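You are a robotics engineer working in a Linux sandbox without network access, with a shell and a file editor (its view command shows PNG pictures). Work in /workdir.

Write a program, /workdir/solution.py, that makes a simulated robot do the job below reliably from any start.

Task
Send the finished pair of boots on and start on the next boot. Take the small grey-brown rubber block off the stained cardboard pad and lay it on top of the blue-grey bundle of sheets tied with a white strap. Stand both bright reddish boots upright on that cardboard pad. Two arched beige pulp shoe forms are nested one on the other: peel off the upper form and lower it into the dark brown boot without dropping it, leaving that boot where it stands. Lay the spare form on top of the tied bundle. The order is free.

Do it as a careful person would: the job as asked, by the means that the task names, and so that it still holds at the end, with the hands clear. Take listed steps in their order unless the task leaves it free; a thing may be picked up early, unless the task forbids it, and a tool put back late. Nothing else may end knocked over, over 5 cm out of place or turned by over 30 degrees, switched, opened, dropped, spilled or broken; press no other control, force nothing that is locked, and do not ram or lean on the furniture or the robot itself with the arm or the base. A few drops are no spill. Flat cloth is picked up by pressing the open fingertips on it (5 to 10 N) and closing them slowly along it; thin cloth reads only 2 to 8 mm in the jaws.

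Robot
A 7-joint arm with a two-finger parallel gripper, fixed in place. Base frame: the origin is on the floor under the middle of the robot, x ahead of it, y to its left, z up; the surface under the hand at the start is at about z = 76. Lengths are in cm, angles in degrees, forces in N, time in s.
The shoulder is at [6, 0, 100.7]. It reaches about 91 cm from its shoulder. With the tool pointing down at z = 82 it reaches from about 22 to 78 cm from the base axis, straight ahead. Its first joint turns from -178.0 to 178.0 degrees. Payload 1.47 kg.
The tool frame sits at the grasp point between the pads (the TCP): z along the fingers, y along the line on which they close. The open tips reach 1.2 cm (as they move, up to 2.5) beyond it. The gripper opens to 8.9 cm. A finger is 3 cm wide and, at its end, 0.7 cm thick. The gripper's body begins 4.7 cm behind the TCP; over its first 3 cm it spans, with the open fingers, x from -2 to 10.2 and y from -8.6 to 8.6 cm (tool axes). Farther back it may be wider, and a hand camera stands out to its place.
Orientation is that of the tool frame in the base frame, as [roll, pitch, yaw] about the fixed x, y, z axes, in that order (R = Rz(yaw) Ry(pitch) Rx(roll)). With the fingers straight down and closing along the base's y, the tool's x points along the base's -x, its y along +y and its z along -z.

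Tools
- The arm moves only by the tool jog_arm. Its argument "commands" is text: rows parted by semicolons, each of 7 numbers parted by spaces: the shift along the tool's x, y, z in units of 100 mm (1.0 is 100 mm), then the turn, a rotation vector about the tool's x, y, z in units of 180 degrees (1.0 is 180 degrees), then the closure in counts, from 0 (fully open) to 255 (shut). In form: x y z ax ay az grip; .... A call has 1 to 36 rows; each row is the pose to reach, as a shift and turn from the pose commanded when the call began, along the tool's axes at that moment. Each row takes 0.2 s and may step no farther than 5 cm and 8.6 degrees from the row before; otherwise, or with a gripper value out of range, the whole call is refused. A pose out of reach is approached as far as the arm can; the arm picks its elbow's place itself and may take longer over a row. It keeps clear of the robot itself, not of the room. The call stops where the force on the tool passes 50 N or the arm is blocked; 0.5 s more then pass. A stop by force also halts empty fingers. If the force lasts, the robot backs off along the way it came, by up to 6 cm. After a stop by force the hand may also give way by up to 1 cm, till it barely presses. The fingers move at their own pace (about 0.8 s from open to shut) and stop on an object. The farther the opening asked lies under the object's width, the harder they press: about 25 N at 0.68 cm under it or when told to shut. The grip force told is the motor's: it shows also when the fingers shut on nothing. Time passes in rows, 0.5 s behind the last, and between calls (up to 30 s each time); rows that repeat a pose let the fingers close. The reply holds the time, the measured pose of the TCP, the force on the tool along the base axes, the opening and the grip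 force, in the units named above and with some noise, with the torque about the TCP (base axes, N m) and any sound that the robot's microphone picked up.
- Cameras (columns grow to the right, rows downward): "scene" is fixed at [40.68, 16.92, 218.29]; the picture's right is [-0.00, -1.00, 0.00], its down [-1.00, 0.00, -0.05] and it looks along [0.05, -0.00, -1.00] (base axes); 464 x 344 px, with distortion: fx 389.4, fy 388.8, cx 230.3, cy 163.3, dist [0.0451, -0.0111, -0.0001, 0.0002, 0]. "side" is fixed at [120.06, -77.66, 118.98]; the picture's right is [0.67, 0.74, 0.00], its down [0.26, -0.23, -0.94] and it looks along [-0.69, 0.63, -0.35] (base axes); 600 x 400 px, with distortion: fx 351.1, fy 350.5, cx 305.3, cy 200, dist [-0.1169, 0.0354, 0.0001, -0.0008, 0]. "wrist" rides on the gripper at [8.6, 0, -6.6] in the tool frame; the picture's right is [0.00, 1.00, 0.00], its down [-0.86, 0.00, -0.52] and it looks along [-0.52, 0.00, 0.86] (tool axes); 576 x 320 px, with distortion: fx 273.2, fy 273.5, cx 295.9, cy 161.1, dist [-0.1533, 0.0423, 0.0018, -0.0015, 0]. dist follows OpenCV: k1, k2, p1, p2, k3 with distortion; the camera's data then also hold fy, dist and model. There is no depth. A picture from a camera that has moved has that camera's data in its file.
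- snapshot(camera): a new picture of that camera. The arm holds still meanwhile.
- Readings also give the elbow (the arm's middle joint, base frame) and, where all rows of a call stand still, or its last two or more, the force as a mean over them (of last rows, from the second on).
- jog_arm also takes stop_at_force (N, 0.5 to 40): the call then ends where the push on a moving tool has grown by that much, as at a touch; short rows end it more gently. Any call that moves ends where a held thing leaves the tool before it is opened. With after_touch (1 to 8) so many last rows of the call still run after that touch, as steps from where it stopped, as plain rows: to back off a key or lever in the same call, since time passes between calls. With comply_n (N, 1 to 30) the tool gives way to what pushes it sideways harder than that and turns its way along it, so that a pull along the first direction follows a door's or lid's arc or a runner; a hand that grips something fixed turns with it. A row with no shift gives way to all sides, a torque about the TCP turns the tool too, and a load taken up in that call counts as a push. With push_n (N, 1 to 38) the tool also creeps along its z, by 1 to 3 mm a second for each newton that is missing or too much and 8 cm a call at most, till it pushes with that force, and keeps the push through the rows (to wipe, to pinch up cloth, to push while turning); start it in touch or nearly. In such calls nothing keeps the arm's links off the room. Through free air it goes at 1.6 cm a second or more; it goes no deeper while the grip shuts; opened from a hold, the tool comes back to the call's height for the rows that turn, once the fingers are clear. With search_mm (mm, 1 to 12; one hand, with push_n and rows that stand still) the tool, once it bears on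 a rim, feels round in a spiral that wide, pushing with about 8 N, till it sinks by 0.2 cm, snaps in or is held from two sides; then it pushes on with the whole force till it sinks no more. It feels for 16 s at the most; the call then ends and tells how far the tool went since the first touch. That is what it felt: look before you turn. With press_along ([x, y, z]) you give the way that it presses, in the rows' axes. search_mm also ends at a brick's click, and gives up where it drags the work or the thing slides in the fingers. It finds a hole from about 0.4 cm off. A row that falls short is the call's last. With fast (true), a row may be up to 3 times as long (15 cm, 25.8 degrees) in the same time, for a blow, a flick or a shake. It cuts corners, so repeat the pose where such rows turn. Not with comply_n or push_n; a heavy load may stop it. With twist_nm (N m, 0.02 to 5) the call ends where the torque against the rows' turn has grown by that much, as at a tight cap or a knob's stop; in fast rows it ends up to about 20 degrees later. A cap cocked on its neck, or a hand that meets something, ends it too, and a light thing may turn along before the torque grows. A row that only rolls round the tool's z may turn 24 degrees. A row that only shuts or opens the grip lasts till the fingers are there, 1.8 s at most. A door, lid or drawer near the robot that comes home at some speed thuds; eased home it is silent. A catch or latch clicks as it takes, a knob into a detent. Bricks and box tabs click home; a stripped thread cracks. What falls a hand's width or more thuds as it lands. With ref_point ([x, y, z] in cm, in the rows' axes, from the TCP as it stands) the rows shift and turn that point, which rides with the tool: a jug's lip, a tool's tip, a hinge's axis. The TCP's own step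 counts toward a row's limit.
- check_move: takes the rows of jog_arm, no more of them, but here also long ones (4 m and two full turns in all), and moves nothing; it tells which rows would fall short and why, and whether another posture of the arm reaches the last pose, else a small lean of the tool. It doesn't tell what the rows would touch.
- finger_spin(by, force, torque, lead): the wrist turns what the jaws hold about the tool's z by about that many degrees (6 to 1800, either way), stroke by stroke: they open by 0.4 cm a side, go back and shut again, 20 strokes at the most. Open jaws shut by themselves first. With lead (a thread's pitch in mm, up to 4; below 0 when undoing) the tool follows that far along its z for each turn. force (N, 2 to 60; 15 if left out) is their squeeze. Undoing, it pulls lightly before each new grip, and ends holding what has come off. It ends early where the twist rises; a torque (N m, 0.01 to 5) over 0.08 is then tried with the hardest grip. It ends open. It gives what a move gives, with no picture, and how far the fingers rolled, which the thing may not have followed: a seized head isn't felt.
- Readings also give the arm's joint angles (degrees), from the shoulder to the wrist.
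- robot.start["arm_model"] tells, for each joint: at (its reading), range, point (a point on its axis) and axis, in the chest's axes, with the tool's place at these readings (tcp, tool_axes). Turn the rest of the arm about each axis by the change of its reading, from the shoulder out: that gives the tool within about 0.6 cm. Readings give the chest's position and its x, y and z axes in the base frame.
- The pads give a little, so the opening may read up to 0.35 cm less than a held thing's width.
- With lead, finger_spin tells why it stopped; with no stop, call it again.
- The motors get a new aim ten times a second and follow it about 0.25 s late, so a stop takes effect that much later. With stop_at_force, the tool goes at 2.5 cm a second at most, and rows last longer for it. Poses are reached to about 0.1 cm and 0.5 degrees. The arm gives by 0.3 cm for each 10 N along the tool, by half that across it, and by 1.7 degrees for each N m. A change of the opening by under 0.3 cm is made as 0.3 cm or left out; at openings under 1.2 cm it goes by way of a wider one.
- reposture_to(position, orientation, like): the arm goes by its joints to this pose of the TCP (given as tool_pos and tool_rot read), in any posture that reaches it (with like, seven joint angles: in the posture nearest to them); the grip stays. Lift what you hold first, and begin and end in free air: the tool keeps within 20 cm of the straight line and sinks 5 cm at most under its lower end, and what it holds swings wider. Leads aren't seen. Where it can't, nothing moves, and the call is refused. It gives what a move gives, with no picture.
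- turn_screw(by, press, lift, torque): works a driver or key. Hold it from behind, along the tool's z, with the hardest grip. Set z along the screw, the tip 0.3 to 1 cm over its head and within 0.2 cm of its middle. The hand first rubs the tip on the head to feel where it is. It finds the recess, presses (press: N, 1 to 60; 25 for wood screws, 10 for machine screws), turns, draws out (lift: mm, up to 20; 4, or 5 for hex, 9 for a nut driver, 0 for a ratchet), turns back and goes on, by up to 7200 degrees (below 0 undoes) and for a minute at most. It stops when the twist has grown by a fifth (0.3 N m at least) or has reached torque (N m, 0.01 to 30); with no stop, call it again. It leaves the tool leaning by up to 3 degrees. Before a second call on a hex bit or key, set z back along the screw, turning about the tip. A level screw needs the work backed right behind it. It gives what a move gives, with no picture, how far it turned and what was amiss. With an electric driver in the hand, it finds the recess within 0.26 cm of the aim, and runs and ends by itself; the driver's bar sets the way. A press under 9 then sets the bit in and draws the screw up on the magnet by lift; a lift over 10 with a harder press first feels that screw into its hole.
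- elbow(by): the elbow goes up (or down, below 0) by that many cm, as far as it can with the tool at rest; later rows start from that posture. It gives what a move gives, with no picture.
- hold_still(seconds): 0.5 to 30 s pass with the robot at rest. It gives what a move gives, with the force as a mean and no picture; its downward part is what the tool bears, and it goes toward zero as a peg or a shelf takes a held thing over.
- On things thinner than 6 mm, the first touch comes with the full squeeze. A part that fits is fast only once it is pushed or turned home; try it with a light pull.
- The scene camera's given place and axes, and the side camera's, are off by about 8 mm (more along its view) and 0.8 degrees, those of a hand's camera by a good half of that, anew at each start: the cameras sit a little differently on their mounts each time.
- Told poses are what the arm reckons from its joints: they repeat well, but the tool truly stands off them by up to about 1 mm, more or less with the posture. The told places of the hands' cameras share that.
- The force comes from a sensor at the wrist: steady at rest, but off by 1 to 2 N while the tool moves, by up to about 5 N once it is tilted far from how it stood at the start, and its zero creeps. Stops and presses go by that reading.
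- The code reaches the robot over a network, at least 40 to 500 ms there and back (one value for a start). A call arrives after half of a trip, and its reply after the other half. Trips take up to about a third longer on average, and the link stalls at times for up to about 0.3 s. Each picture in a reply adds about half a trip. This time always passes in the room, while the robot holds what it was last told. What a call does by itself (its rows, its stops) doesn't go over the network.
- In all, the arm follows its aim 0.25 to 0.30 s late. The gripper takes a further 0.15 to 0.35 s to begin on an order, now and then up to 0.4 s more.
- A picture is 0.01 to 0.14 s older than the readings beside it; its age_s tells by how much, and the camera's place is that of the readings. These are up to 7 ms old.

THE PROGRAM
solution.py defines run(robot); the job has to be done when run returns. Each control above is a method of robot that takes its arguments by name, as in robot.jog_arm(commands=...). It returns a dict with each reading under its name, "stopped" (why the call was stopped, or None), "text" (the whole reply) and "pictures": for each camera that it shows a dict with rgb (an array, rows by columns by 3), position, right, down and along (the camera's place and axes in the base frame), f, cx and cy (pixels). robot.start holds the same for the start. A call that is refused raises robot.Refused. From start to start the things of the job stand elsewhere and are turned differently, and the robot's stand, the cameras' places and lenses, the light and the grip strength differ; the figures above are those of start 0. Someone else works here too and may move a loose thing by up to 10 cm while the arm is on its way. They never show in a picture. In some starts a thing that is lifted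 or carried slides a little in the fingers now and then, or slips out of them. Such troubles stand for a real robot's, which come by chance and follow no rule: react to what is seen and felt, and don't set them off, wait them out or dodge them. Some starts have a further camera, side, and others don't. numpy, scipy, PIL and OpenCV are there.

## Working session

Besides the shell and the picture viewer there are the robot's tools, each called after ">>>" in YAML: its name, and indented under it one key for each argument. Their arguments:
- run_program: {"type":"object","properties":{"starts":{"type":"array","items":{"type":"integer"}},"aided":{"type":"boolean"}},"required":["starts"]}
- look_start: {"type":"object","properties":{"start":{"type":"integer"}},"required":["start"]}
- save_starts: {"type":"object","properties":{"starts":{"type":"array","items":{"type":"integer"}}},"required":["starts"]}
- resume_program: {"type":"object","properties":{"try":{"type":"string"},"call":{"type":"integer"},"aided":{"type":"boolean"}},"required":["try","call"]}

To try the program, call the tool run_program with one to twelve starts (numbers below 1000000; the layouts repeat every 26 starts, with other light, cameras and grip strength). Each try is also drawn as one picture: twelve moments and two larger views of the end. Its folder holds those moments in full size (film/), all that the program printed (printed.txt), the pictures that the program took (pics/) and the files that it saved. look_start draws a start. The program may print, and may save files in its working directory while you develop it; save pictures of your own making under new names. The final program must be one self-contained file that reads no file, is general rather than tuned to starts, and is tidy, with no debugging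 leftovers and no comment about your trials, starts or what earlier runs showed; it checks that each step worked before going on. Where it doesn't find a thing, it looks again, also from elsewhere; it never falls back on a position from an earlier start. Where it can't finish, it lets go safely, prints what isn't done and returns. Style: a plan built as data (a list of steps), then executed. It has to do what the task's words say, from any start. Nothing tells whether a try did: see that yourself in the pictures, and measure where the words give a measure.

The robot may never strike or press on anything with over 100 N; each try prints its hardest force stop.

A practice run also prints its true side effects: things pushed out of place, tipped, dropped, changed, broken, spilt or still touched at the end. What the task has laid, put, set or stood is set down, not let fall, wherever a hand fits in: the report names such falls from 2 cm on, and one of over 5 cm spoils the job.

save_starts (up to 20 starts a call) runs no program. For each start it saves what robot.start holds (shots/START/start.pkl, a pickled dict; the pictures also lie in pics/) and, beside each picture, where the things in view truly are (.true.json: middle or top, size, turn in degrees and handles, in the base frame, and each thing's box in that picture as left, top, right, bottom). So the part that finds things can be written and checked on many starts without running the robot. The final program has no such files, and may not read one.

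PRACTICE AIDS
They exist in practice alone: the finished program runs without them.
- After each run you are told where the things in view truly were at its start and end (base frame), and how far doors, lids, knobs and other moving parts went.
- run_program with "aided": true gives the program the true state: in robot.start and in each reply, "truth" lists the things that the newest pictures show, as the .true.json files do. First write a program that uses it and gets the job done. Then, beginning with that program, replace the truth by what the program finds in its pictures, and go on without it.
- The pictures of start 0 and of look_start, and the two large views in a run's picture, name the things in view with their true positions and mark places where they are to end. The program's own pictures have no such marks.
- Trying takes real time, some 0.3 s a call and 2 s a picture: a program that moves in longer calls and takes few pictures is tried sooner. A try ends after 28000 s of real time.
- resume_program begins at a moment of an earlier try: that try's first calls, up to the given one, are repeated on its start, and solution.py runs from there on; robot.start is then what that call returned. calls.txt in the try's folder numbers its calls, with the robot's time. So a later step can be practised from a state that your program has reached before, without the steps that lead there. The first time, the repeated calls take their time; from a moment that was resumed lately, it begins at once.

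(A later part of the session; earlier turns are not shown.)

>>> resume_program:
  try: "038_start3"
  call: 75
  aided: true

```text
start 3: the program ran to its end; ended at 358 s after 166 calls; force stops 0; side effects: none; picture: runs/040_start3/film.png
truly, at the start (base frame, cm): crepe rubber block middle [70.0, 7.0, 77.0], turned -90.0 degrees; tied sheet bundle top [46.3, 60.5, 81.5], turned 86.0 degrees; reddish right boot middle [48.4, -11.3, 85.8], turned -23.0 degrees; stained cardboard pad middle [75.0, -5.0, 75.7], turned -90.0 degrees; reddish left boot middle [50.5, -1.9, 85.9], turned -16.0 degrees; pulp shoe form middle [45.7, -26.1, 81.3], turned 10.0 degrees; dark right boot middle [47.9, 16.1, 85.8], turned 10.0 degrees; pulp shoe form middle [45.7, -26.1, 80.9], turned 10.0 degrees
truly, at the end (base frame, cm): crepe rubber block middle [43.8, 52.6, 82.6], turned 71.0 degrees; tied sheet bundle top [46.3, 60.5, 81.5], turned 86.0 degrees; reddish right boot middle [75.0, -14.2, 85.7], turned 49.0 degrees; stained cardboard pad middle [75.0, -5.0, 75.7], turned -90.0 degrees; reddish left boot middle [74.2, 4.6, 85.7], turned 50.0 degrees; pulp shoe form middle [46.6, -25.9, 81.0], turned 6.0 degrees; dark right boot middle [47.9, 16.1, 85.8], turned 10.0 degrees; pulp shoe form middle [45.5, -26.0, 80.9], turned 6.0 degrees; clear form bag middle [46.3, -50.1, 78.1]
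(52, -5.9, 6.9, 0.55) w 5.41 gap 5.41 13.9 upper 1.5 t4 lower 1.4 t3 off 0.1 BOTH
(52, -5.5, 6.9, 0.55) w 5.41 gap 5.41 16.1 upper 1.5 t3 lower 0.0 t3 off 0.1 
(52, -5.9, 7.2, 0.55) w 5.31 gap 5.31 16.2 upper 1.4 t3 lower 0.0 t3 off 0.1 
(52, -5.9, 6.6, 0.55) w 5.52 gap 5.52 14.7 upper 1.6 t4 lower 1.6 t4 off 0.2 BOTH
(52, -5.5, 6.6, 0.55) w 5.57 gap 5.57 13.9 upper 1.5 t3 lower 0.0 t3 off 0.2 
(52, -6.2, 7.2, 0.55) w 5.28 gap 5.28 16.3 upper 1.6 t4 lower 1.3 t1 off 0.3 BOTH
(52, -6.2, 6.9, 0.55) w 5.36 gap 5.36 16.1 upper 1.5 t4 lower 1.6 t4 off 0.3 BOTH
(52, -6.2, 6.6, 0.55) w 5.44 gap 5.36 13.5 upper 1.5 t4 lower 1.5 t3 off 0.2 BOTH
(52, -5.5, 7.2, 0.55) w 5.25 gap 5.25 13.2 upper 1.6 t4 lower 0.0 t3 off 0.3 
(62, -5.9, 6.9, 0.55) w 5.36 gap 5.36 13.5 upper 1.4 t3 lower 0.0 t3 off 0.7 
(62, -5.5, 6.9, 0.55) w 5.25 gap 5.15 13.8 upper 1.4 t3 lower 0.0 t3 off 0.6 
(62, -5.9, 7.2, 0.55) w 5.28 gap 5.25 13.9 upper 1.4 t4 lower 0.0 t3 off 0.4 
(62, -5.9, 6.6, 0.55) w 5.41 gap 5.41 13.9 upper 1.5 t4 lower 0.0 t3 off 0.7 
(62, -5.5, 6.6, 0.55) w 5.44 gap 5.44 14.7 upper 1.4 t4 lower 0.0 t3 off 0.8 
(62, -6.2, 7.2, 0.55) w 5.15 gap 5.09 13.3 upper 1.4 t4 lower 0.0 t3 off 0.7 
(62, -6.2, 6.9, 0.55) w 5.25 gap 5.12 11.8 upper 1.3 t4 lower 0.0 t3 off 0.9 
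(62, -6.2, 6.6, 0.55) w 5.36 gap 5.31 14.0 upper 1.3 t4 lower 1.4 t3 off 0.8 BOTH
(62, -5.5, 7.2, 0.55) w 1.68 gap 1.09 0.1 upper -0.2 t5 lower 0.0 t4 off 0.9 
(42, -5.9, 6.9, 0.55) w 5.44 gap 5.44 14.8 upper 1.3 t4 lower 0.0 t3 off 1.1 
(42, -5.5, 6.6, 0.55) w 5.52 gap 5.52 15.3 upper 1.6 t5 lower 0.0 t3 off 1.2 
(72, -5.9, 6.9, 0.55) w 5.2 gap 5.12 12.8 upper 1.4 t5 lower 0.0 t3 off 1.1
```

```bash
cd /workdir && ls -la . src dev && wc -l src/* && cat src/a_geometry.py
```

```text
.:
total 76
drwxr-xr-x  9 agent agent  4096 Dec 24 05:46 .
drwxr-xr-x 22 root  root   4096 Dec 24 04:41 ..
drwxr-xr-x  2 agent agent  4096 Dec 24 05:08 data
drwxr-xr-x  2 agent agent  4096 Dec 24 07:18 dev
drwxr-xr-x  2 agent agent  4096 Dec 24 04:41 pics
drwxr-xr-x 55 agent agent  4096 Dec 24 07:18 runs
drwxr-xr-x 28 agent agent  4096 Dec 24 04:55 shots
-rw-r--r--  1 agent agent 38747 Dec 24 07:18 solution.py
drwxr-xr-x  2 agent agent  4096 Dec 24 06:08 src
drwxr-xr-x  3 agent agent  4096 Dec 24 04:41 start0

dev:
total 14504
drwxr-xr-x 2 agent agent    4096 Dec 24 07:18 .
drwxr-xr-x 9 agent agent    4096 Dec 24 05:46 ..
-rwxr-xr-x 1 agent agent     131 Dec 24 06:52 aided.sh
-rw-r--r-- 1 agent agent    1730 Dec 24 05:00 ba.py
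-rw-r--r-- 1 agent agent    1171 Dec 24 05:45 body.py
-rw-r--r-- 1 agent agent    2247 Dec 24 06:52 c_aided.py
-rw-r--r-- 1 agent agent    1206 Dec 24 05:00 cam.py
-rw-r--r-- 1 agent agent     755 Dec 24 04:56 e1.py
-rw-r--r-- 1 agent agent     728 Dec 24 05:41 e10.py
-rw-r--r-- 1 agent agent     801 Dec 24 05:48 e11.py
-rw-r--r-- 1 agent agent     519 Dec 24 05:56 e12.py
-rw-r--r-- 1 agent agent     657 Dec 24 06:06 e13.py
-rw-r--r-- 1 agent agent    1836 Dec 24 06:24 e14.py
-rw-r--r-- 1 agent agent     838 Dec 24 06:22 e14h.py
-rw-r--r-- 1 agent agent     597 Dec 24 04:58 e2.py
-rw-r--r-- 1 agent agent     980 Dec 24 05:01 e3.py
-rw-r--r-- 1 agent agent     929 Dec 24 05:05 e4.py
-rw-r--r-- 1 agent agent     707 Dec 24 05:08 e5.py
-rw-r--r-- 1 agent agent    1782 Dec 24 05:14 e6.py
-rw-r--r-- 1 agent agent    1545 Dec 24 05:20 e7.py
-rw-r--r-- 1 agent agent    1665 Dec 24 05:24 e8.py
-rw-r--r-- 1 agent agent     849 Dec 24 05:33 e9.py
-rw-r--r-- 1 agent agent     873 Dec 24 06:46 full.py
-rw-r--r-- 1 agent agent    3783 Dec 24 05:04 hull.py
-rw-r--r-- 1 agent agent    1123 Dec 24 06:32 ins.py
-rw-r--r-- 1 agent agent    7141 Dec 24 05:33 lib0.py
-rw-r--r-- 1 agent agent 1460500 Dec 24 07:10 m.png
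-rw-r--r-- 1 agent agent 2779648 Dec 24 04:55 m_scene0.png
-rw-r--r-- 1 agent agent 2666230 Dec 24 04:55 m_scene1.png
-rw-r--r-- 1 agent agent 1977007 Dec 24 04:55 m_side.png
-rw-r--r-- 1 agent agent 2947762 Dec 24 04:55 m_wrist0.png
-rw-r--r-- 1 agent agent 2858464 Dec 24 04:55 m_wrist1.png
-rwxr-xr-x 1 agent agent     131 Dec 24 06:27 mk.sh
-rw-r--r-- 1 agent agent     684 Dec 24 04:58 mont.py
-rw-r--r-- 1 agent agent    1072 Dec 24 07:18 peel.py
-rw-r--r-- 1 agent agent    1827 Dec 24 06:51 t.py
-rw-r--r-- 1 agent agent     644 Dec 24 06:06 t2.py
-rw-r--r-- 1 agent agent     705 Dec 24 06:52 t3.py
-rw-r--r-- 1 agent agent     649 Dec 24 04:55 tab.py
-rw-r--r-- 1 agent agent     973 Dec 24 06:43 tol.py
-rw-r--r-- 1 agent agent     925 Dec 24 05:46 truth.py
-rw-r--r-- 1 agent agent     405 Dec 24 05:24 v1.py
-rw-r--r-- 1 agent agent    1204 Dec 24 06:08 z_rec.py

src:
total 52
drwxr-xr-x 2 agent agent  4096 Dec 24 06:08 .
drwxr-xr-x 9 agent agent  4096 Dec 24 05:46 ..
-rw-r--r-- 1 agent agent 13569 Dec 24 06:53 a_geometry.py
-rw-r--r-- 1 agent agent  3616 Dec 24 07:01 b_arm.py
-rw-r--r-- 1 agent agent  9392 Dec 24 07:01 d_choice.py
-rw-r--r-- 1 agent agent  8645 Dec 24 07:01 e_job.py
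  338 src/a_geometry.py
   81 src/b_arm.py
  194 src/d_choice.py
  224 src/e_job.py
  837 total
"""Clear the pad, stand the finished boots on it and put a shoe form into the next boot.

Lengths are in cm, angles in degrees and forces in N, all in the robot's base frame.
A thing's own frame has x toward its toe (or along its length) and its origin under its middle.
"""
import heapq
import math
from dataclasses import dataclass, replace
from functools import cache
from itertools import product

import cv2
import numpy as np
from scipy import ndimage
from scipy.optimize import minimize
from scipy.spatial import cKDTree
from scipy.spatial.transform import Rotation

# ---------------------------------------------------------------- geometry

UP = np.array([0.0, 0.0, 1.0])
FINGERS_DOWN = np.diag([1.0, -1.0, -1.0])
SHOULDER = np.array([6.0, 0.0, 100.7])


class Setback(Exception):
    """A step did not work out and has to be begun anew."""


def unit(v):
    v = np.asarray(v, float)
    return v / np.sqrt((v * v).sum(-1, keepdims=True) + 1e-18)


def wrap(angle, period=360.0):
    return (angle + period / 2) % period - period / 2


def heading(yaw):
    return np.array([np.cos(np.radians(yaw)), np.sin(np.radians(yaw)), 0.0])


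def about_z(yaw):
    c, s, _ = heading(yaw)
    return np.array([[c, -s, 0.0], [s, c, 0.0], [0.0, 0.0, 1.0]])


def about_y(pitch):
    c, s, _ = heading(pitch)
    return np.array([[c, 0.0, s], [0.0, 1.0, 0.0], [-s, 0.0, c]])


def pitched(yaw, pitch):
    """Tool axes with the fingers pointing toward yaw, pitch below level, the camera ahead."""
    return about_z(yaw) @ about_y(pitch - 90.0) @ FINGERS_DOWN


def bearing(point):
    return np.degrees(np.arctan2(point[1] - SHOULDER[1], point[0] - SHOULDER[0]))


def grid(*axes):
    return np.stack(np.meshgrid(*axes, indexing="ij"), -1).reshape(-1, len(axes)).astype(float)


@dataclass(frozen=True, eq=False)
class Pose:
    at: np.ndarray
    axes: np.ndarray

    def __matmul__(self, other):
        return Pose(self.at + self.axes @ other.at, self.axes @ other.axes)

    def inverse(self):
        return Pose(-self.axes.T @ self.at, self.axes.T)

    def carry(self, points):
        return np.asarray(points, float) @ self.axes.T + self.at

    def shifted(self, by):
        return Pose(self.at + by, self.axes)

    def raised(self, by):
        return self.shifted(by * UP)

    def backed(self, by):
        return self.shifted(-by * self.axes[:, 2])

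    def yaw_and_lean(self):
        """A tool pose as a turn about the vertical, within half a turn of the arm, and a lean."""
        _, _, z, w = Rotation.from_matrix(self.axes @ FINGERS_DOWN).as_quat()
        yaw = bearing(self.at) + wrap(2 * np.degrees(np.arctan2(z, w)) - bearing(self.at))
        return yaw, Rotation.from_matrix(about_z(-yaw) @ self.axes @ FINGERS_DOWN).as_rotvec()


def blend(start, end, arc=False):
    """The tool pose at any share of a move; on an arc the hand turns the way that spares its last joint."""
    (yaw0, lean0), (yaw1, lean1) = start.yaw_and_lean(), end.yaw_and_lean()
    swing, turn = (bearing(end.at) - bearing(start.at), yaw1 - yaw0) if arc else (0.0, wrap(yaw1 - yaw0))
    near, far = start.at - SHOULDER, about_z(-swing) @ (end.at - SHOULDER)

    def pose_at(share):
        lean = Rotation.from_rotvec(lean0 + share * (lean1 - lean0)).as_matrix()
        return Pose(SHOULDER + about_z(share * swing) @ (near + share * (far - near)),
                    about_z(yaw0 + share * turn) @ lean @ FINGERS_DOWN)
    return pose_at


def between(start, end, stride=4.0, swing=7.0, arc=False):
    """Tool poses along a move, each within a stride and a swing of the one before."""
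    (yaw0, lean0), (yaw1, lean1) = start.yaw_and_lean(), end.yaw_and_lean()
    turn = np.hypot(yaw1 - yaw0 if arc else wrap(yaw1 - yaw0), np.degrees(np.linalg.norm(lean1 - lean0)))
    count = max(1, math.ceil(max(np.linalg.norm(end.at - start.at) / stride, turn / swing)))
    return list(map(blend(start, end, arc), np.arange(1, count + 1) / count))


def through(poses, stride=4.0, swing=7.0):
    return [pose for a, b in zip(poses, poses[1:]) for pose in between(a, b, stride, swing)]


# ---------------------------------------------------------------- the things

LEDGE_Z, BELT_Z, PAD_Z, BUNDLE_Z = 76.0, 75.5, 75.9, 81.5
PAD_HALF = np.array([22.5, 11.25])
BUNDLE_HALF = np.array([20.0, 14.0])
BLOCK_HALF, BLOCK_HEIGHT = np.array([3.9, 2.6]), 2.2
SHAFT_X, SHAFT_HALF, RIM_Z = -6.84, np.array([6.14, 3.85]), 17.1


def rim(scale=1.0, count=48):
    """The top edge of a boot's shaft."""
    t = np.linspace(0, 2 * np.pi, count, endpoint=False)
    return np.column_stack([SHAFT_X + scale * SHAFT_HALF[0] * np.cos(t), scale * SHAFT_HALF[1] * np.sin(t),
                            RIM_Z + 0.16 * np.cos(t) + 0.35 * np.cos(2 * t)])


def arch(foot_x, foot_z, half_width, top_x, top_z, squareness=0.75):
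    """A rounded cross-section from one lower edge over the top to the other."""
    t = np.linspace(0, np.pi, 13)
    rise = np.abs(np.sin(t)) ** squareness
    return np.column_stack([foot_x + (top_x - foot_x) * rise,
                            half_width * np.sign(np.cos(t)) * np.abs(np.cos(t)) ** squareness,
                            foot_z + (top_z - foot_z) * rise])


SOLE = np.array([(x, side * y, 0.0) for side in (-1, 1) for x, y in
                 [(-13.0, 0.8), (-12, 2.5), (-10, 3.8), (-8, 4.2), (-4, 4.2), (0, 4.7), (4, 5.15),
                  (7, 5.0), (10, 4.0), (12, 2.7), (13.4, 0.8)]])
VAMP = [arch(x, 2.5, half_width, x, top) for x, half_width, top in
        [(-2, 3.9, 12.5), (1, 4.2, 10.2), (4, 4.4, 8.7), (7, 4.2, 8.0), (10, 3.4, 6.9), (12, 2.1, 5.3),
         (12.8, 0.6, 3.8)]]
BOOT = np.vstack([SOLE, SOLE + 2 * UP, *VAMP, *[rim(1.0, 24) - drop * UP for drop in (0, 3, 6, 9, 12)],
                  [[-13.3, 0, 18.6], [-13.4, 0, 19.7]]])
FORM_ARCHES = [arch(*section, squareness=0.6) for section in
               [(7.6, 0.0, 2.0, 7.1, 2.9), (6.2, 0.0, 2.7, 5.6, 3.9), (3.0, 0.0, 2.95, 3.0, 4.6),
                (0.0, 0.0, 3.1, 0.0, 5.1), (-3.2, 0.0, 3.2, -2.2, 5.7), (-5.0, 2.0, 3.05, -4.4, 6.5),
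                (-6.4, 4.6, 2.8, -6.2, 7.7), (-7.3, 6.8, 2.4, -8.0, 9.4)]]
FORM = np.vstack(FORM_ARCHES)
BLOCK = grid([-3.9, 0, 3.9], [-2.6, 0, 2.6], [0, BLOCK_HEIGHT])
SHAPES = {"boot": BOOT, "form": FORM, "block": BLOCK,
          "pad": grid([-PAD_HALF[0], PAD_HALF[0]], [-PAD_HALF[1], PAD_HALF[1]], [0]),
          "bundle": grid(np.linspace(-20, 20, 21), np.linspace(-14, 14, 15), [-3, 0])}


@dataclass(frozen=True)
class Thing:
    """Where a thing stands; z is its foot, or the top of the pad and of the bundle."""
    kind: str
    x: float
    y: float
    z: float
    yaw: float

    @property
    def at(self):
        return np.array([self.x, self.y, self.z])

    @property
    def pose(self):
        return Pose(self.at, about_z(self.yaw))

    @property
    def points(self):
        return self.pose.carry(SHAPES[self.kind])

    @property
    def half(self):
        return SHAPES[self.kind][:, :2].max(0)

    def margin(self, points):
        """How far the points lie inside the edge of this pad or bundle."""
        return float((self.half - np.abs(self.pose.inverse().carry(points)[..., :2])).min())


# ---------------------------------------------------------------- reach and clearance

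UPPER_ARM, FOREARM, WRIST_OFFSET, HAND_LENGTH = 29.77, 35.12, 7.6, 24.7
UPPER_ARM_SKEW, FOREARM_SKEW = 10.16, 12.75
SHORTEST_STRETCH, LONGEST_STRETCH = 17.0, 64.2
EASY_ROLL = 155.0
FULL_GAP = 8.88
STAND_POST = grid([-11.0, -9.0], [15.5, 17.5], np.arange(76, 160, 3))
CAMERA = Pose(np.array([8.6, 0.0, -6.6]),
              np.array([[0.0, -0.8562, -0.5166], [1.0, 0.0, 0.0], [0.0, -0.5166, 0.8562]]))


def stretch(at, along):
    """The least distance from shoulder to wrist for tool points and finger directions."""
    back = SHOULDER - (at - HAND_LENGTH * along)
    axial = (back * along).sum(-1)
    return np.hypot(axial, np.sqrt(np.maximum((back ** 2).sum(-1) - axial ** 2, 0)) - WRIST_OFFSET)


@cache
def hand_balls(gap):
    """Balls (x, y, z, radius) that cover the hand, in the tool frame, the fingers first."""
    half = gap / 2
    fingers = [(x, s * (half + 0.5), z, 0.8) for s in (-1, 1) for x in (-0.8, 0.8) for z in (1.2, -1.2)]
    links = [(0, s * y, z, r) for s in (-1, 1) for y, z, r in
             [(half + 1.3, -3.5, 1.5), (half + 2.6, -6.2, 1.7), (2.0, -8.2, 3.0)]]
    body = [(0, 0, -13, 4.3), (0, 0, -19, 4.6), (0, 0, -HAND_LENGTH, 4.6), (-5.3, 0, -12.5, 2.3), (9, 0, -7.5, 2.7)]
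    return np.array(fingers + links + body, float)


FINGER_BALLS = 8


def arm_frame(pose):
    """Elbow, wrist, forearm direction and wrist hinge with the elbow straight up; None out of reach."""
    along = pose.axes[:, 2]
    flange = pose.at - HAND_LENGTH * along
    ahead = heading(bearing(flange))
    upright = UP * (ahead @ along) - ahead * along[2]
    forearm = unit(flange - SHOULDER)
    for _ in range(3):
        across = forearm - along * (forearm @ along)
        outward = unit(across + upright * (0.1 - 2 * min(across @ upright, 0.0)))
        wrist = flange - WRIST_OFFSET * outward
        span = np.linalg.norm(wrist - SHOULDER)
        if not SHORTEST_STRETCH < span < LONGEST_STRETCH:
            return None
        line = (wrist - SHOULDER) / span
        above = unit(UP - line * line[2])
        foot = (UPPER_ARM ** 2 - FOREARM ** 2 + span ** 2) / (2 * span)
        height = np.sqrt(UPPER_ARM ** 2 - foot ** 2)
        slope = -np.radians(FOREARM_SKEW) - np.arctan2(height, span - foot)
        forearm = line * np.cos(slope) + above * np.sin(slope)
    if (wrist - SHOULDER) @ ahead < 12:
        return None
    return SHOULDER + foot * line + height * above, wrist, forearm, outward


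def angle_about(axis, start, end):
    return np.degrees(np.arctan2(np.cross(start, end) @ axis, start @ end))


def elbow_up_joints(pose):
    elbow, wrist, forearm, outward = arm_frame(pose)
    right, hinge = heading(bearing(wrist) - 90), np.cross(pose.axes[:, 2], outward)
    shoulder = angle_about(-right, UP, elbow - SHOULDER) - UPPER_ARM_SKEW
    return [bearing(wrist), shoulder, 0.0, angle_about(-right, UP, forearm) % 360 - shoulder,
            angle_about(forearm, right, hinge), angle_about(-hinge, forearm, pose.axes[:, 2]),
            angle_about(pose.axes[:, 2], outward, pose.axes[:, 0])]


def wrist_roll(pose):
    return abs(elbow_up_joints(pose)[6]) if arm_frame(pose) else np.inf


def arm_balls(pose, gap):
    """Balls that cover hand and arm, or None for a pose out of reach."""
    frame = arm_frame(pose)
    if frame is None:
        return None
    elbow, wrist, forearm, _ = frame
    right = heading(bearing(wrist) - 90)
    centres = [(SHOULDER + elbow) / 2, (SHOULDER + 3 * elbow) / 4, elbow, elbow + 7 * right,
               wrist - 29 * forearm + 6 * right, wrist - 24 * forearm, wrist - 19 * forearm, wrist - 14 * forearm,
               wrist - 7 * forearm + 5 * right, wrist + 5 * right, wrist]
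    hand = hand_balls(gap)
    return np.vstack([np.column_stack([pose.carry(hand[:, :3]), hand[:, 3]]),
                      np.column_stack([centres, np.full(len(centres), 5.0)])])


class Obstacles:
    def __init__(self, things):
        self.tree = cKDTree(np.vstack([STAND_POST] + [thing.points for thing in things if thing.kind != "pad"]))

    def distance(self, points):
        return min(self.tree.query(points, distance_upper_bound=8.0)[0].min(), 8.0)

    def room(self, pose, gap, load=None):
        """The least clearance of arm, hand and load (points in the tool frame); -inf out of reach."""
        balls = arm_balls(pose, gap)
        if balls is None:
            return -np.inf
        rooms = [(self.tree.query(balls[:, :3])[0] - balls[:, 3]).min(),
                 (balls[FINGER_BALLS:, 2] - balls[FINGER_BALLS:, 3]).min() - BELT_Z]
        if load is not None:
            points = pose.carry(load)
            rooms += [self.distance(points), 2 * (points[:, 2].min() - LEDGE_Z)]
        return min(rooms)


def route(start, end, obstacles, gap, load, wanted_room):
    """Tool poses round the shoulder, swerving up or aside where that is needed to keep clear."""
    stride = 3.0
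    last = max(len(between(start, end, stride, 6.0, arc=True)), 2)
    pose_at = blend(start, end, arc=True)

    def place(node):
        return pose_at(node[0] / last).shifted(stride * np.array(node[1:]))

    @cache
    def room(node):
        return obstacles.room(place(node), gap, load)

    first, goal = (0, 0, 0, 0), (last, 0, 0, 0)
    moves = [move for move in product((0, 1), *[(-1, 0, 1)] * 3) if 0 < np.abs(move).sum() <= 2]
    least_room = min(room(first), room(goal), 1.5) - 0.3
    frontier, visited = [(0.0, 0.0, [first])], set()
    while frontier and len(visited) < 12000:
        _, cost, nodes = heapq.heappop(frontier)
        node = nodes[-1]
        if node == goal:
            smooth = ndimage.convolve1d(np.array(nodes, float), [0.2, 0.6, 0.2], axis=0)
            return through([start] + [place(node) for node in smooth[1:-1]] + [end], 4.6, 8.0)
        if node in visited:
            continue
        visited.add(node)
        for move in moves:
            new = tuple(a + b for a, b in zip(node, move))
            if new in visited or new[0] > last or new[3] < 0 or not room(new) > least_room:
                continue
            toll = 1 + 0.05 * new[3] + 12 * max(1 - room(new) / wanted_room, 0) ** 2
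            total = cost + toll * math.dist(new, node)
            heapq.heappush(frontier, (total + 1.7 * math.dist(new, goal), total, nodes + [new]))
    raise Setback("there is no clear way for the arm")
```

```bash
cd /workdir && cat src/b_arm.py src/d_choice.py
```

```text
# ---------------------------------------------------------------- the arm

STAY = Pose(np.zeros(3), np.eye(3))
ROWS_PER_CALL, ROWS_PER_LEG = 36, 12


class Arm:
    """The robot's arm and gripper, driven by poses in the base frame."""

    def __init__(self, robot):
        self.robot = robot
        self.opening = FULL_GAP
        self.note(robot.start)

    def note(self, reply):
        self.pose = Pose(np.array(reply["tool_pos"], float),
                         Rotation.from_euler("xyz", reply["tool_rot"], degrees=True).as_matrix())
        self.gap, self.squeeze = reply["finger_gap"], reply["gripper_force"]
        self.force = np.array(reply["contact_force"], float)
        self.joints = reply["joint angles"]
        return reply.get("stopped")

    def jog(self, offsets, **guards):
        closure = round(255 * (1 - self.opening / FULL_GAP))
        rows = [np.r_[offset.at / 10, Rotation.from_matrix(offset.axes).as_rotvec() / np.pi] for offset in offsets]
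        commands = "; ".join(" ".join(f"{value:.5f}" for value in row) + f" {closure}" for row in rows)
        try:
            return self.note(self.robot.jog_arm(commands=commands, **guards))
        except self.robot.Refused as refusal:
            raise Setback(f"a move was refused: {refusal}") from refusal

    def follow(self, poses, **guards):
        """Pass through the poses; returns why the move was stopped, or None."""
        for first in range(0, len(poses), ROWS_PER_CALL - 1):
            lead_in = between(self.pose, poses[first], 4.8, 8.3)
            here = self.pose.inverse()
            stopped = self.jog([here @ pose for pose in lead_in + poses[first + 1:first + ROWS_PER_CALL - 1]], **guards)
            if stopped:
                return stopped
        return None

    def cruise(self, poses):
        """Follow poses through free air, bringing the elbow back up whenever it drifts aside."""
        for first in range(0, len(poses), ROWS_PER_LEG):
            leg = poses[first:first + ROWS_PER_LEG]
            stopped = self.follow(leg)
            if not stopped and abs(self.joints[2]) > 12 and wrist_roll(leg[-1]) < EASY_ROLL:
                stopped = self.square_up(leg[-1])
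            if stopped:
                return stopped
        return None

    def line(self, pose, stride=2.0, **guards):
        return self.follow(between(self.pose, pose, stride), **guards)

    def ease_wrist(self):
        """Bring a hand that is wound past half a turn back within it, so that routes unwind it."""
        yaw, roll = self.pose.yaw_and_lean()[0] - bearing(self.pose.at), self.joints[4] + self.joints[6]
        if yaw * roll > 120 ** 2:
            return self.line(Pose(self.pose.at, about_z(185 * np.sign(yaw) - yaw) @ self.pose.axes))
        return None

    def fingers(self, opening):
        self.opening = float(np.clip(opening, 0.0, FULL_GAP))
        return self.jog([STAY])

    def close_gently(self, narrowest):
        """Close in small steps until the fingers press lightly."""
        while narrowest < self.gap < self.opening + 0.45:
            self.fingers(self.opening - 0.32)

    def square_up(self, pose):
        """Take up a pose in free air again with the elbow up, where the arm finds a way to."""
        angles = Rotation.from_matrix(pose.axes).as_euler("xyz", degrees=True)
        try:
            return self.note(self.robot.reposture_to(position=pose.at.tolist(), orientation=angles.tolist(),
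                                                     like=[float(angle) for angle in elbow_up_joints(pose)]))
        except self.robot.Refused:
            return None


# ---------------------------------------------------------------- choosing grips and places

PAIR = ("first boot", "second boot")
STANDOFF = 9.0
HOVER = 3.0
LEAST_ROOM = 1.0
MOST_OVERHANG = 2.4
TONGUE = np.array([-6.8, 0.0, 6.9])
# The tongue's x and z in the boot's frame and the form's toe-down pitch, from above the shaft to the insole.
WAY_INTO_BOOT = [(-4.0, 37.0, 39), (-3.4, 36.0, 73), (-3.0, 32.0, 73), (-2.2, 27.0, 73), (-1.9, 24.0, 73),
                 (-2.0, 22.0, 69), (-2.3, 21.0, 65), (-2.8, 19.9, 60), (-3.2, 19.1, 56), (-3.6, 18.5, 51),
                 (-4.1, 18.2, 45), (-4.8, 18.0, 39)]
DEEP_ENOUGH = 8


class Blocked(Setback):
    """A step cannot be done as things stand; another one may clear the way."""


@dataclass(frozen=True, eq=False)
class Grip:
    """A way to hold a thing; the poses are those of the tool in the thing's frame."""
    pose: Pose
    standoff: Pose
    opening: float
    holding_gaps: tuple
    cost: float
    gentle: bool = False


def fingertips_at(point, yaw, pitch, overreach):
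    return Pose(np.array(point, float), pitched(yaw, pitch)).backed(overreach)


def block_grip(yaw, pitch, short):
    tips = UP * (0.4 + 1.5 * np.cos(np.radians(pitch))) - short * heading(yaw)
    cost = (90 - pitch) / 100 + short / 4
    if yaw % 180:
        pose = fingertips_at(tips, yaw, pitch, 1.6)
        return Grip(pose, pose.backed(STANDOFF), FULL_GAP, (7.1, 8.2), cost + 0.3)
    pose = fingertips_at(tips, yaw, pitch, 2.2)
    return Grip(pose, pose.backed(STANDOFF), 8.0, (4.5, 5.6), cost)


def shaft_grip(side, yaw, pitch):
    """A pinch of a side wall of the shaft, leaning toward the toe or the heel for reach."""
    lean = np.cos(np.radians(pitch))
    tips = np.array([SHAFT_X, side * 3.75, 13.1 + 1.4 * lean]) + 3.2 * lean * heading(yaw)
    pose = fingertips_at(tips, yaw, pitch, 2.45)
    return Grip(pose, pose.raised(STANDOFF), 3.0, (0.15, 1.4), 1.5 * lean ** 2)


def tongue_grip(pitch):
    """A grip high on the tongue, where it misses the form underneath."""
    pose = fingertips_at(TONGUE, 0, pitch, 2.1)
    return Grip(pose, pose.raised(STANDOFF), 7.2, (4.0, 5.6), abs(pitch - 62) / 50, gentle=True)


def arch_grip(yaw, pitch):
    pose = fingertips_at((-1.0, 0, 2.4), yaw, pitch, 2.1)
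    return Grip(pose, pose.backed(STANDOFF + 2), FULL_GAP, (4.4, 6.2), (90 - pitch) / 25, gentle=True)


BLOCK_GRIPS = [block_grip(*way) for way in product((0, 90, 180, 270), range(90, 25, -5), (0.0, 0.8))]
SHAFT_GRIPS = [shaft_grip(*way) for way in product((-1, 1), (0, 180), (90, 80, 72, 64, 56))]
TONGUE_GRIPS = [tongue_grip(pitch) for pitch in (62, 72, 52)]
ARCH_GRIPS = [arch_grip(*way) for way in product((0, 180), (90, 75))]


def apart_from(world, *names):
    return [thing for name, thing in world.items() if name not in names]


def rests_on(thing, support):
    return support.margin(thing.points) > (-MOST_OVERHANG - 0.8 if thing.kind == "boot" else 1.0)


def usable(grips, thing, others):
    """The grips that the arm can get to, the cheapest first; tight and twisted ones cost more."""
    obstacles = Obstacles(others)
    rooms = [min(obstacles.room(thing.pose @ grip.pose, grip.opening),
                 obstacles.room(thing.pose @ grip.standoff, FULL_GAP)) for grip in grips]
    rated = [replace(grip, cost=grip.cost + max(2.5 - room, 0) + 2 * (wrist_roll(thing.pose @ grip.pose) > EASY_ROLL))
             for grip, room in zip(grips, rooms) if room > LEAST_ROOM]
    return sorted(rated, key=lambda grip: grip.cost)


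def flat(points):
    """Points seen from above, as complex numbers."""
    return points[..., 0] + 1j * points[..., 1]


class Places:
    """All the ways in which a kind of thing can be stood on the pad or the bundle."""

    def __init__(self, kind, support):
        self.kind, self.support = kind, support
        spacing, self.enough = (1.0, 1.5) if kind == "boot" else (2.0, 7.0)
        self.outline = flat(cv2.convexHull(SHAPES[kind][:, :2].astype(np.float32))[:, 0])
        local = grid(np.arange(-18, 18.1, spacing), np.arange(-6, 6.1, spacing), np.arange(0, 360, 7.5 * spacing))
        edge = flat(local)[:, None] + np.exp(1j * np.radians(local[:, 2:])) * self.outline
        margins = np.minimum(support.half[0] - np.abs(edge.real), support.half[1] - np.abs(edge.imag)).min(1)
        fits = margins > (-MOST_OVERHANG if kind == "boot" else 2.5)
        self.margins, self.yaws = margins[fits], support.yaw + local[fits, 2]
        self.middles = flat(support.pose.carry(local[fits] * [1, 1, 0]))
        self.turns = np.exp(1j * np.radians(self.yaws))

    def thing(self, i):
        return Thing(self.kind, self.middles[i].real, self.middles[i].imag, self.support.z, self.yaws[i])

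    def spread(self, points):
        return self.middles[:, None] + self.turns[:, None] * points

    def gaps_to(self, points):
        edge = self.spread(np.r_[self.outline, self.outline / 2])
        distances = cKDTree(points[:, :2]).query(np.dstack([edge.real, edge.imag]), distance_upper_bound=8.0)[0]
        return distances.min(1).clip(max=8.0)

    def costs_of(self, grip):
        """What it costs to hold the thing by this grip at each place; inf out of reach."""
        tool, along = self.spread(flat(grip.pose.at))[:, 0], self.turns * flat(grip.pose.axes[:, 2])
        level = np.ones(len(tool))
        span = stretch(np.column_stack([tool.real, tool.imag, level * (self.support.z + grip.pose.at[2] + HOVER)]),
                       np.column_stack([along.real, along.imag, level * grip.pose.axes[2, 2]]))
        twist = np.abs(np.angle(self.turns * flat(grip.pose.axes[:, 0]) / (tool - flat(SHOULDER)), deg=True))
        return np.where((span < LONGEST_STRETCH - 1.5) & (twist < 110), grip.cost + twist / 150, np.inf)

    def worth(self, thing, grips):
        costs = np.min([self.costs_of(grip) for grip in grips], 0)
        return self.margins.clip(max=self.enough) - costs - (np.abs(self.middles - flat(thing.at)) / 50) ** 2 / self.enough

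    def left_to_partner(self, partner_worth, side):
        """For each place of one boot, the worth of the best that remains for the other, rather on its own side."""
        others = np.flatnonzero(np.isfinite(partner_worth))
        others = others[::len(others) // 800 + 1]
        spine, radii = self.spread(np.array([-9.0, -4.5, 0.0, 4.5, 8.7])), (4.2, 4.4, 4.9, 5.2, 4.7)
        gaps = np.full((len(spine), len(others)), np.inf)
        for i, j in product(range(len(radii)), repeat=2):
            gaps = np.minimum(gaps, np.abs(spine[:, i, None] - spine[others, j]) - radii[i] - radii[j])
        shafts = spine[:, 0] - flat(SHOULDER)
        crossed = side * np.angle(shafts[others] / shafts[:, None]) < 0
        worth = partner_worth[others] + 0.6 * gaps.clip(max=3.0) - 2.0 * crossed
        return np.where(gaps > 1.5, worth, -20.0).max(1, initial=-20.0)


def choose_move(world, name, support_name, grips):
    """The grip and the place that put a thing well inside the support's edge, clear of the rest."""
    thing, support = world[name], world[support_name]
    grips = usable(grips, thing, apart_from(world, name))
    if not grips:
        raise Blocked(f"the hand cannot get at the {name}")
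    places = Places(thing.kind, support)
    gaps = places.gaps_to(np.vstack([other.points for other in apart_from(world, name, support_name, "pad")]))
    scores = places.worth(thing, grips) + 0.6 * gaps.clip(max=places.enough + 1.5)
    free = gaps > (LEAST_ROOM if name in PAIR else 4.0)
    if name in PAIR:
        partner = world[PAIR[1 - PAIR.index(name)]]
        if not rests_on(partner, support):
            partner_grips = usable(SHAFT_GRIPS, partner, apart_from(world, *PAIR)) or grips
            side = bearing(partner.at) - bearing(thing.at)
            scores += places.left_to_partner(places.worth(partner, partner_grips), side)
    elif name == "block":
        scores += places.gaps_to(support.at[None]).clip(max=5.0)

    obstacles = Obstacles(apart_from(world, name, support_name))
    costs = np.array([places.costs_of(grip) for grip in grips])
    for i in [i for i in np.argsort(-scores) if free[i] and np.isfinite(scores[i])][:300]:
        place = places.thing(i)
        for grip in [grips[k] for k in np.argsort(costs[:, i]) if np.isfinite(costs[k, i])]:
            if all(obstacles.room(place.pose @ pose, grip.opening) > LEAST_ROOM
                   for pose in (grip.pose, grip.pose.raised(HOVER), grip.standoff)):
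                return grip, place
    raise Blocked(f"there is no place for the {name} on the {support_name}")


def way_into(boot, grip):
    """The tool poses that thread a form toe first down the shaft."""
    return [boot.pose @ Pose(np.array([x, 0.0, z]), about_y(pitch)) @ grip.pose.shifted(-TONGUE)
            for x, z, pitch in WAY_INTO_BOOT]


def form_inside(boot):
    return Thing("form", *boot.pose.carry([-2.0, 0.0, 5.0]), boot.yaw)


def choose_tongue_grip(world, name, boot_name, grips):
    """The grip by which the arm can both peel off the form and bring it into the boot."""
    obstacles = Obstacles(apart_from(world, name, boot_name, "spare form"))
    for grip in usable(grips, world[name], apart_from(world, name, "spare form")):
        if all(obstacles.room(pose, 5.5) > LEAST_ROOM for pose in way_into(world[boot_name], grip)):
            return grip
    raise Blocked(f"the arm cannot bring the {name} into the {boot_name}")
```

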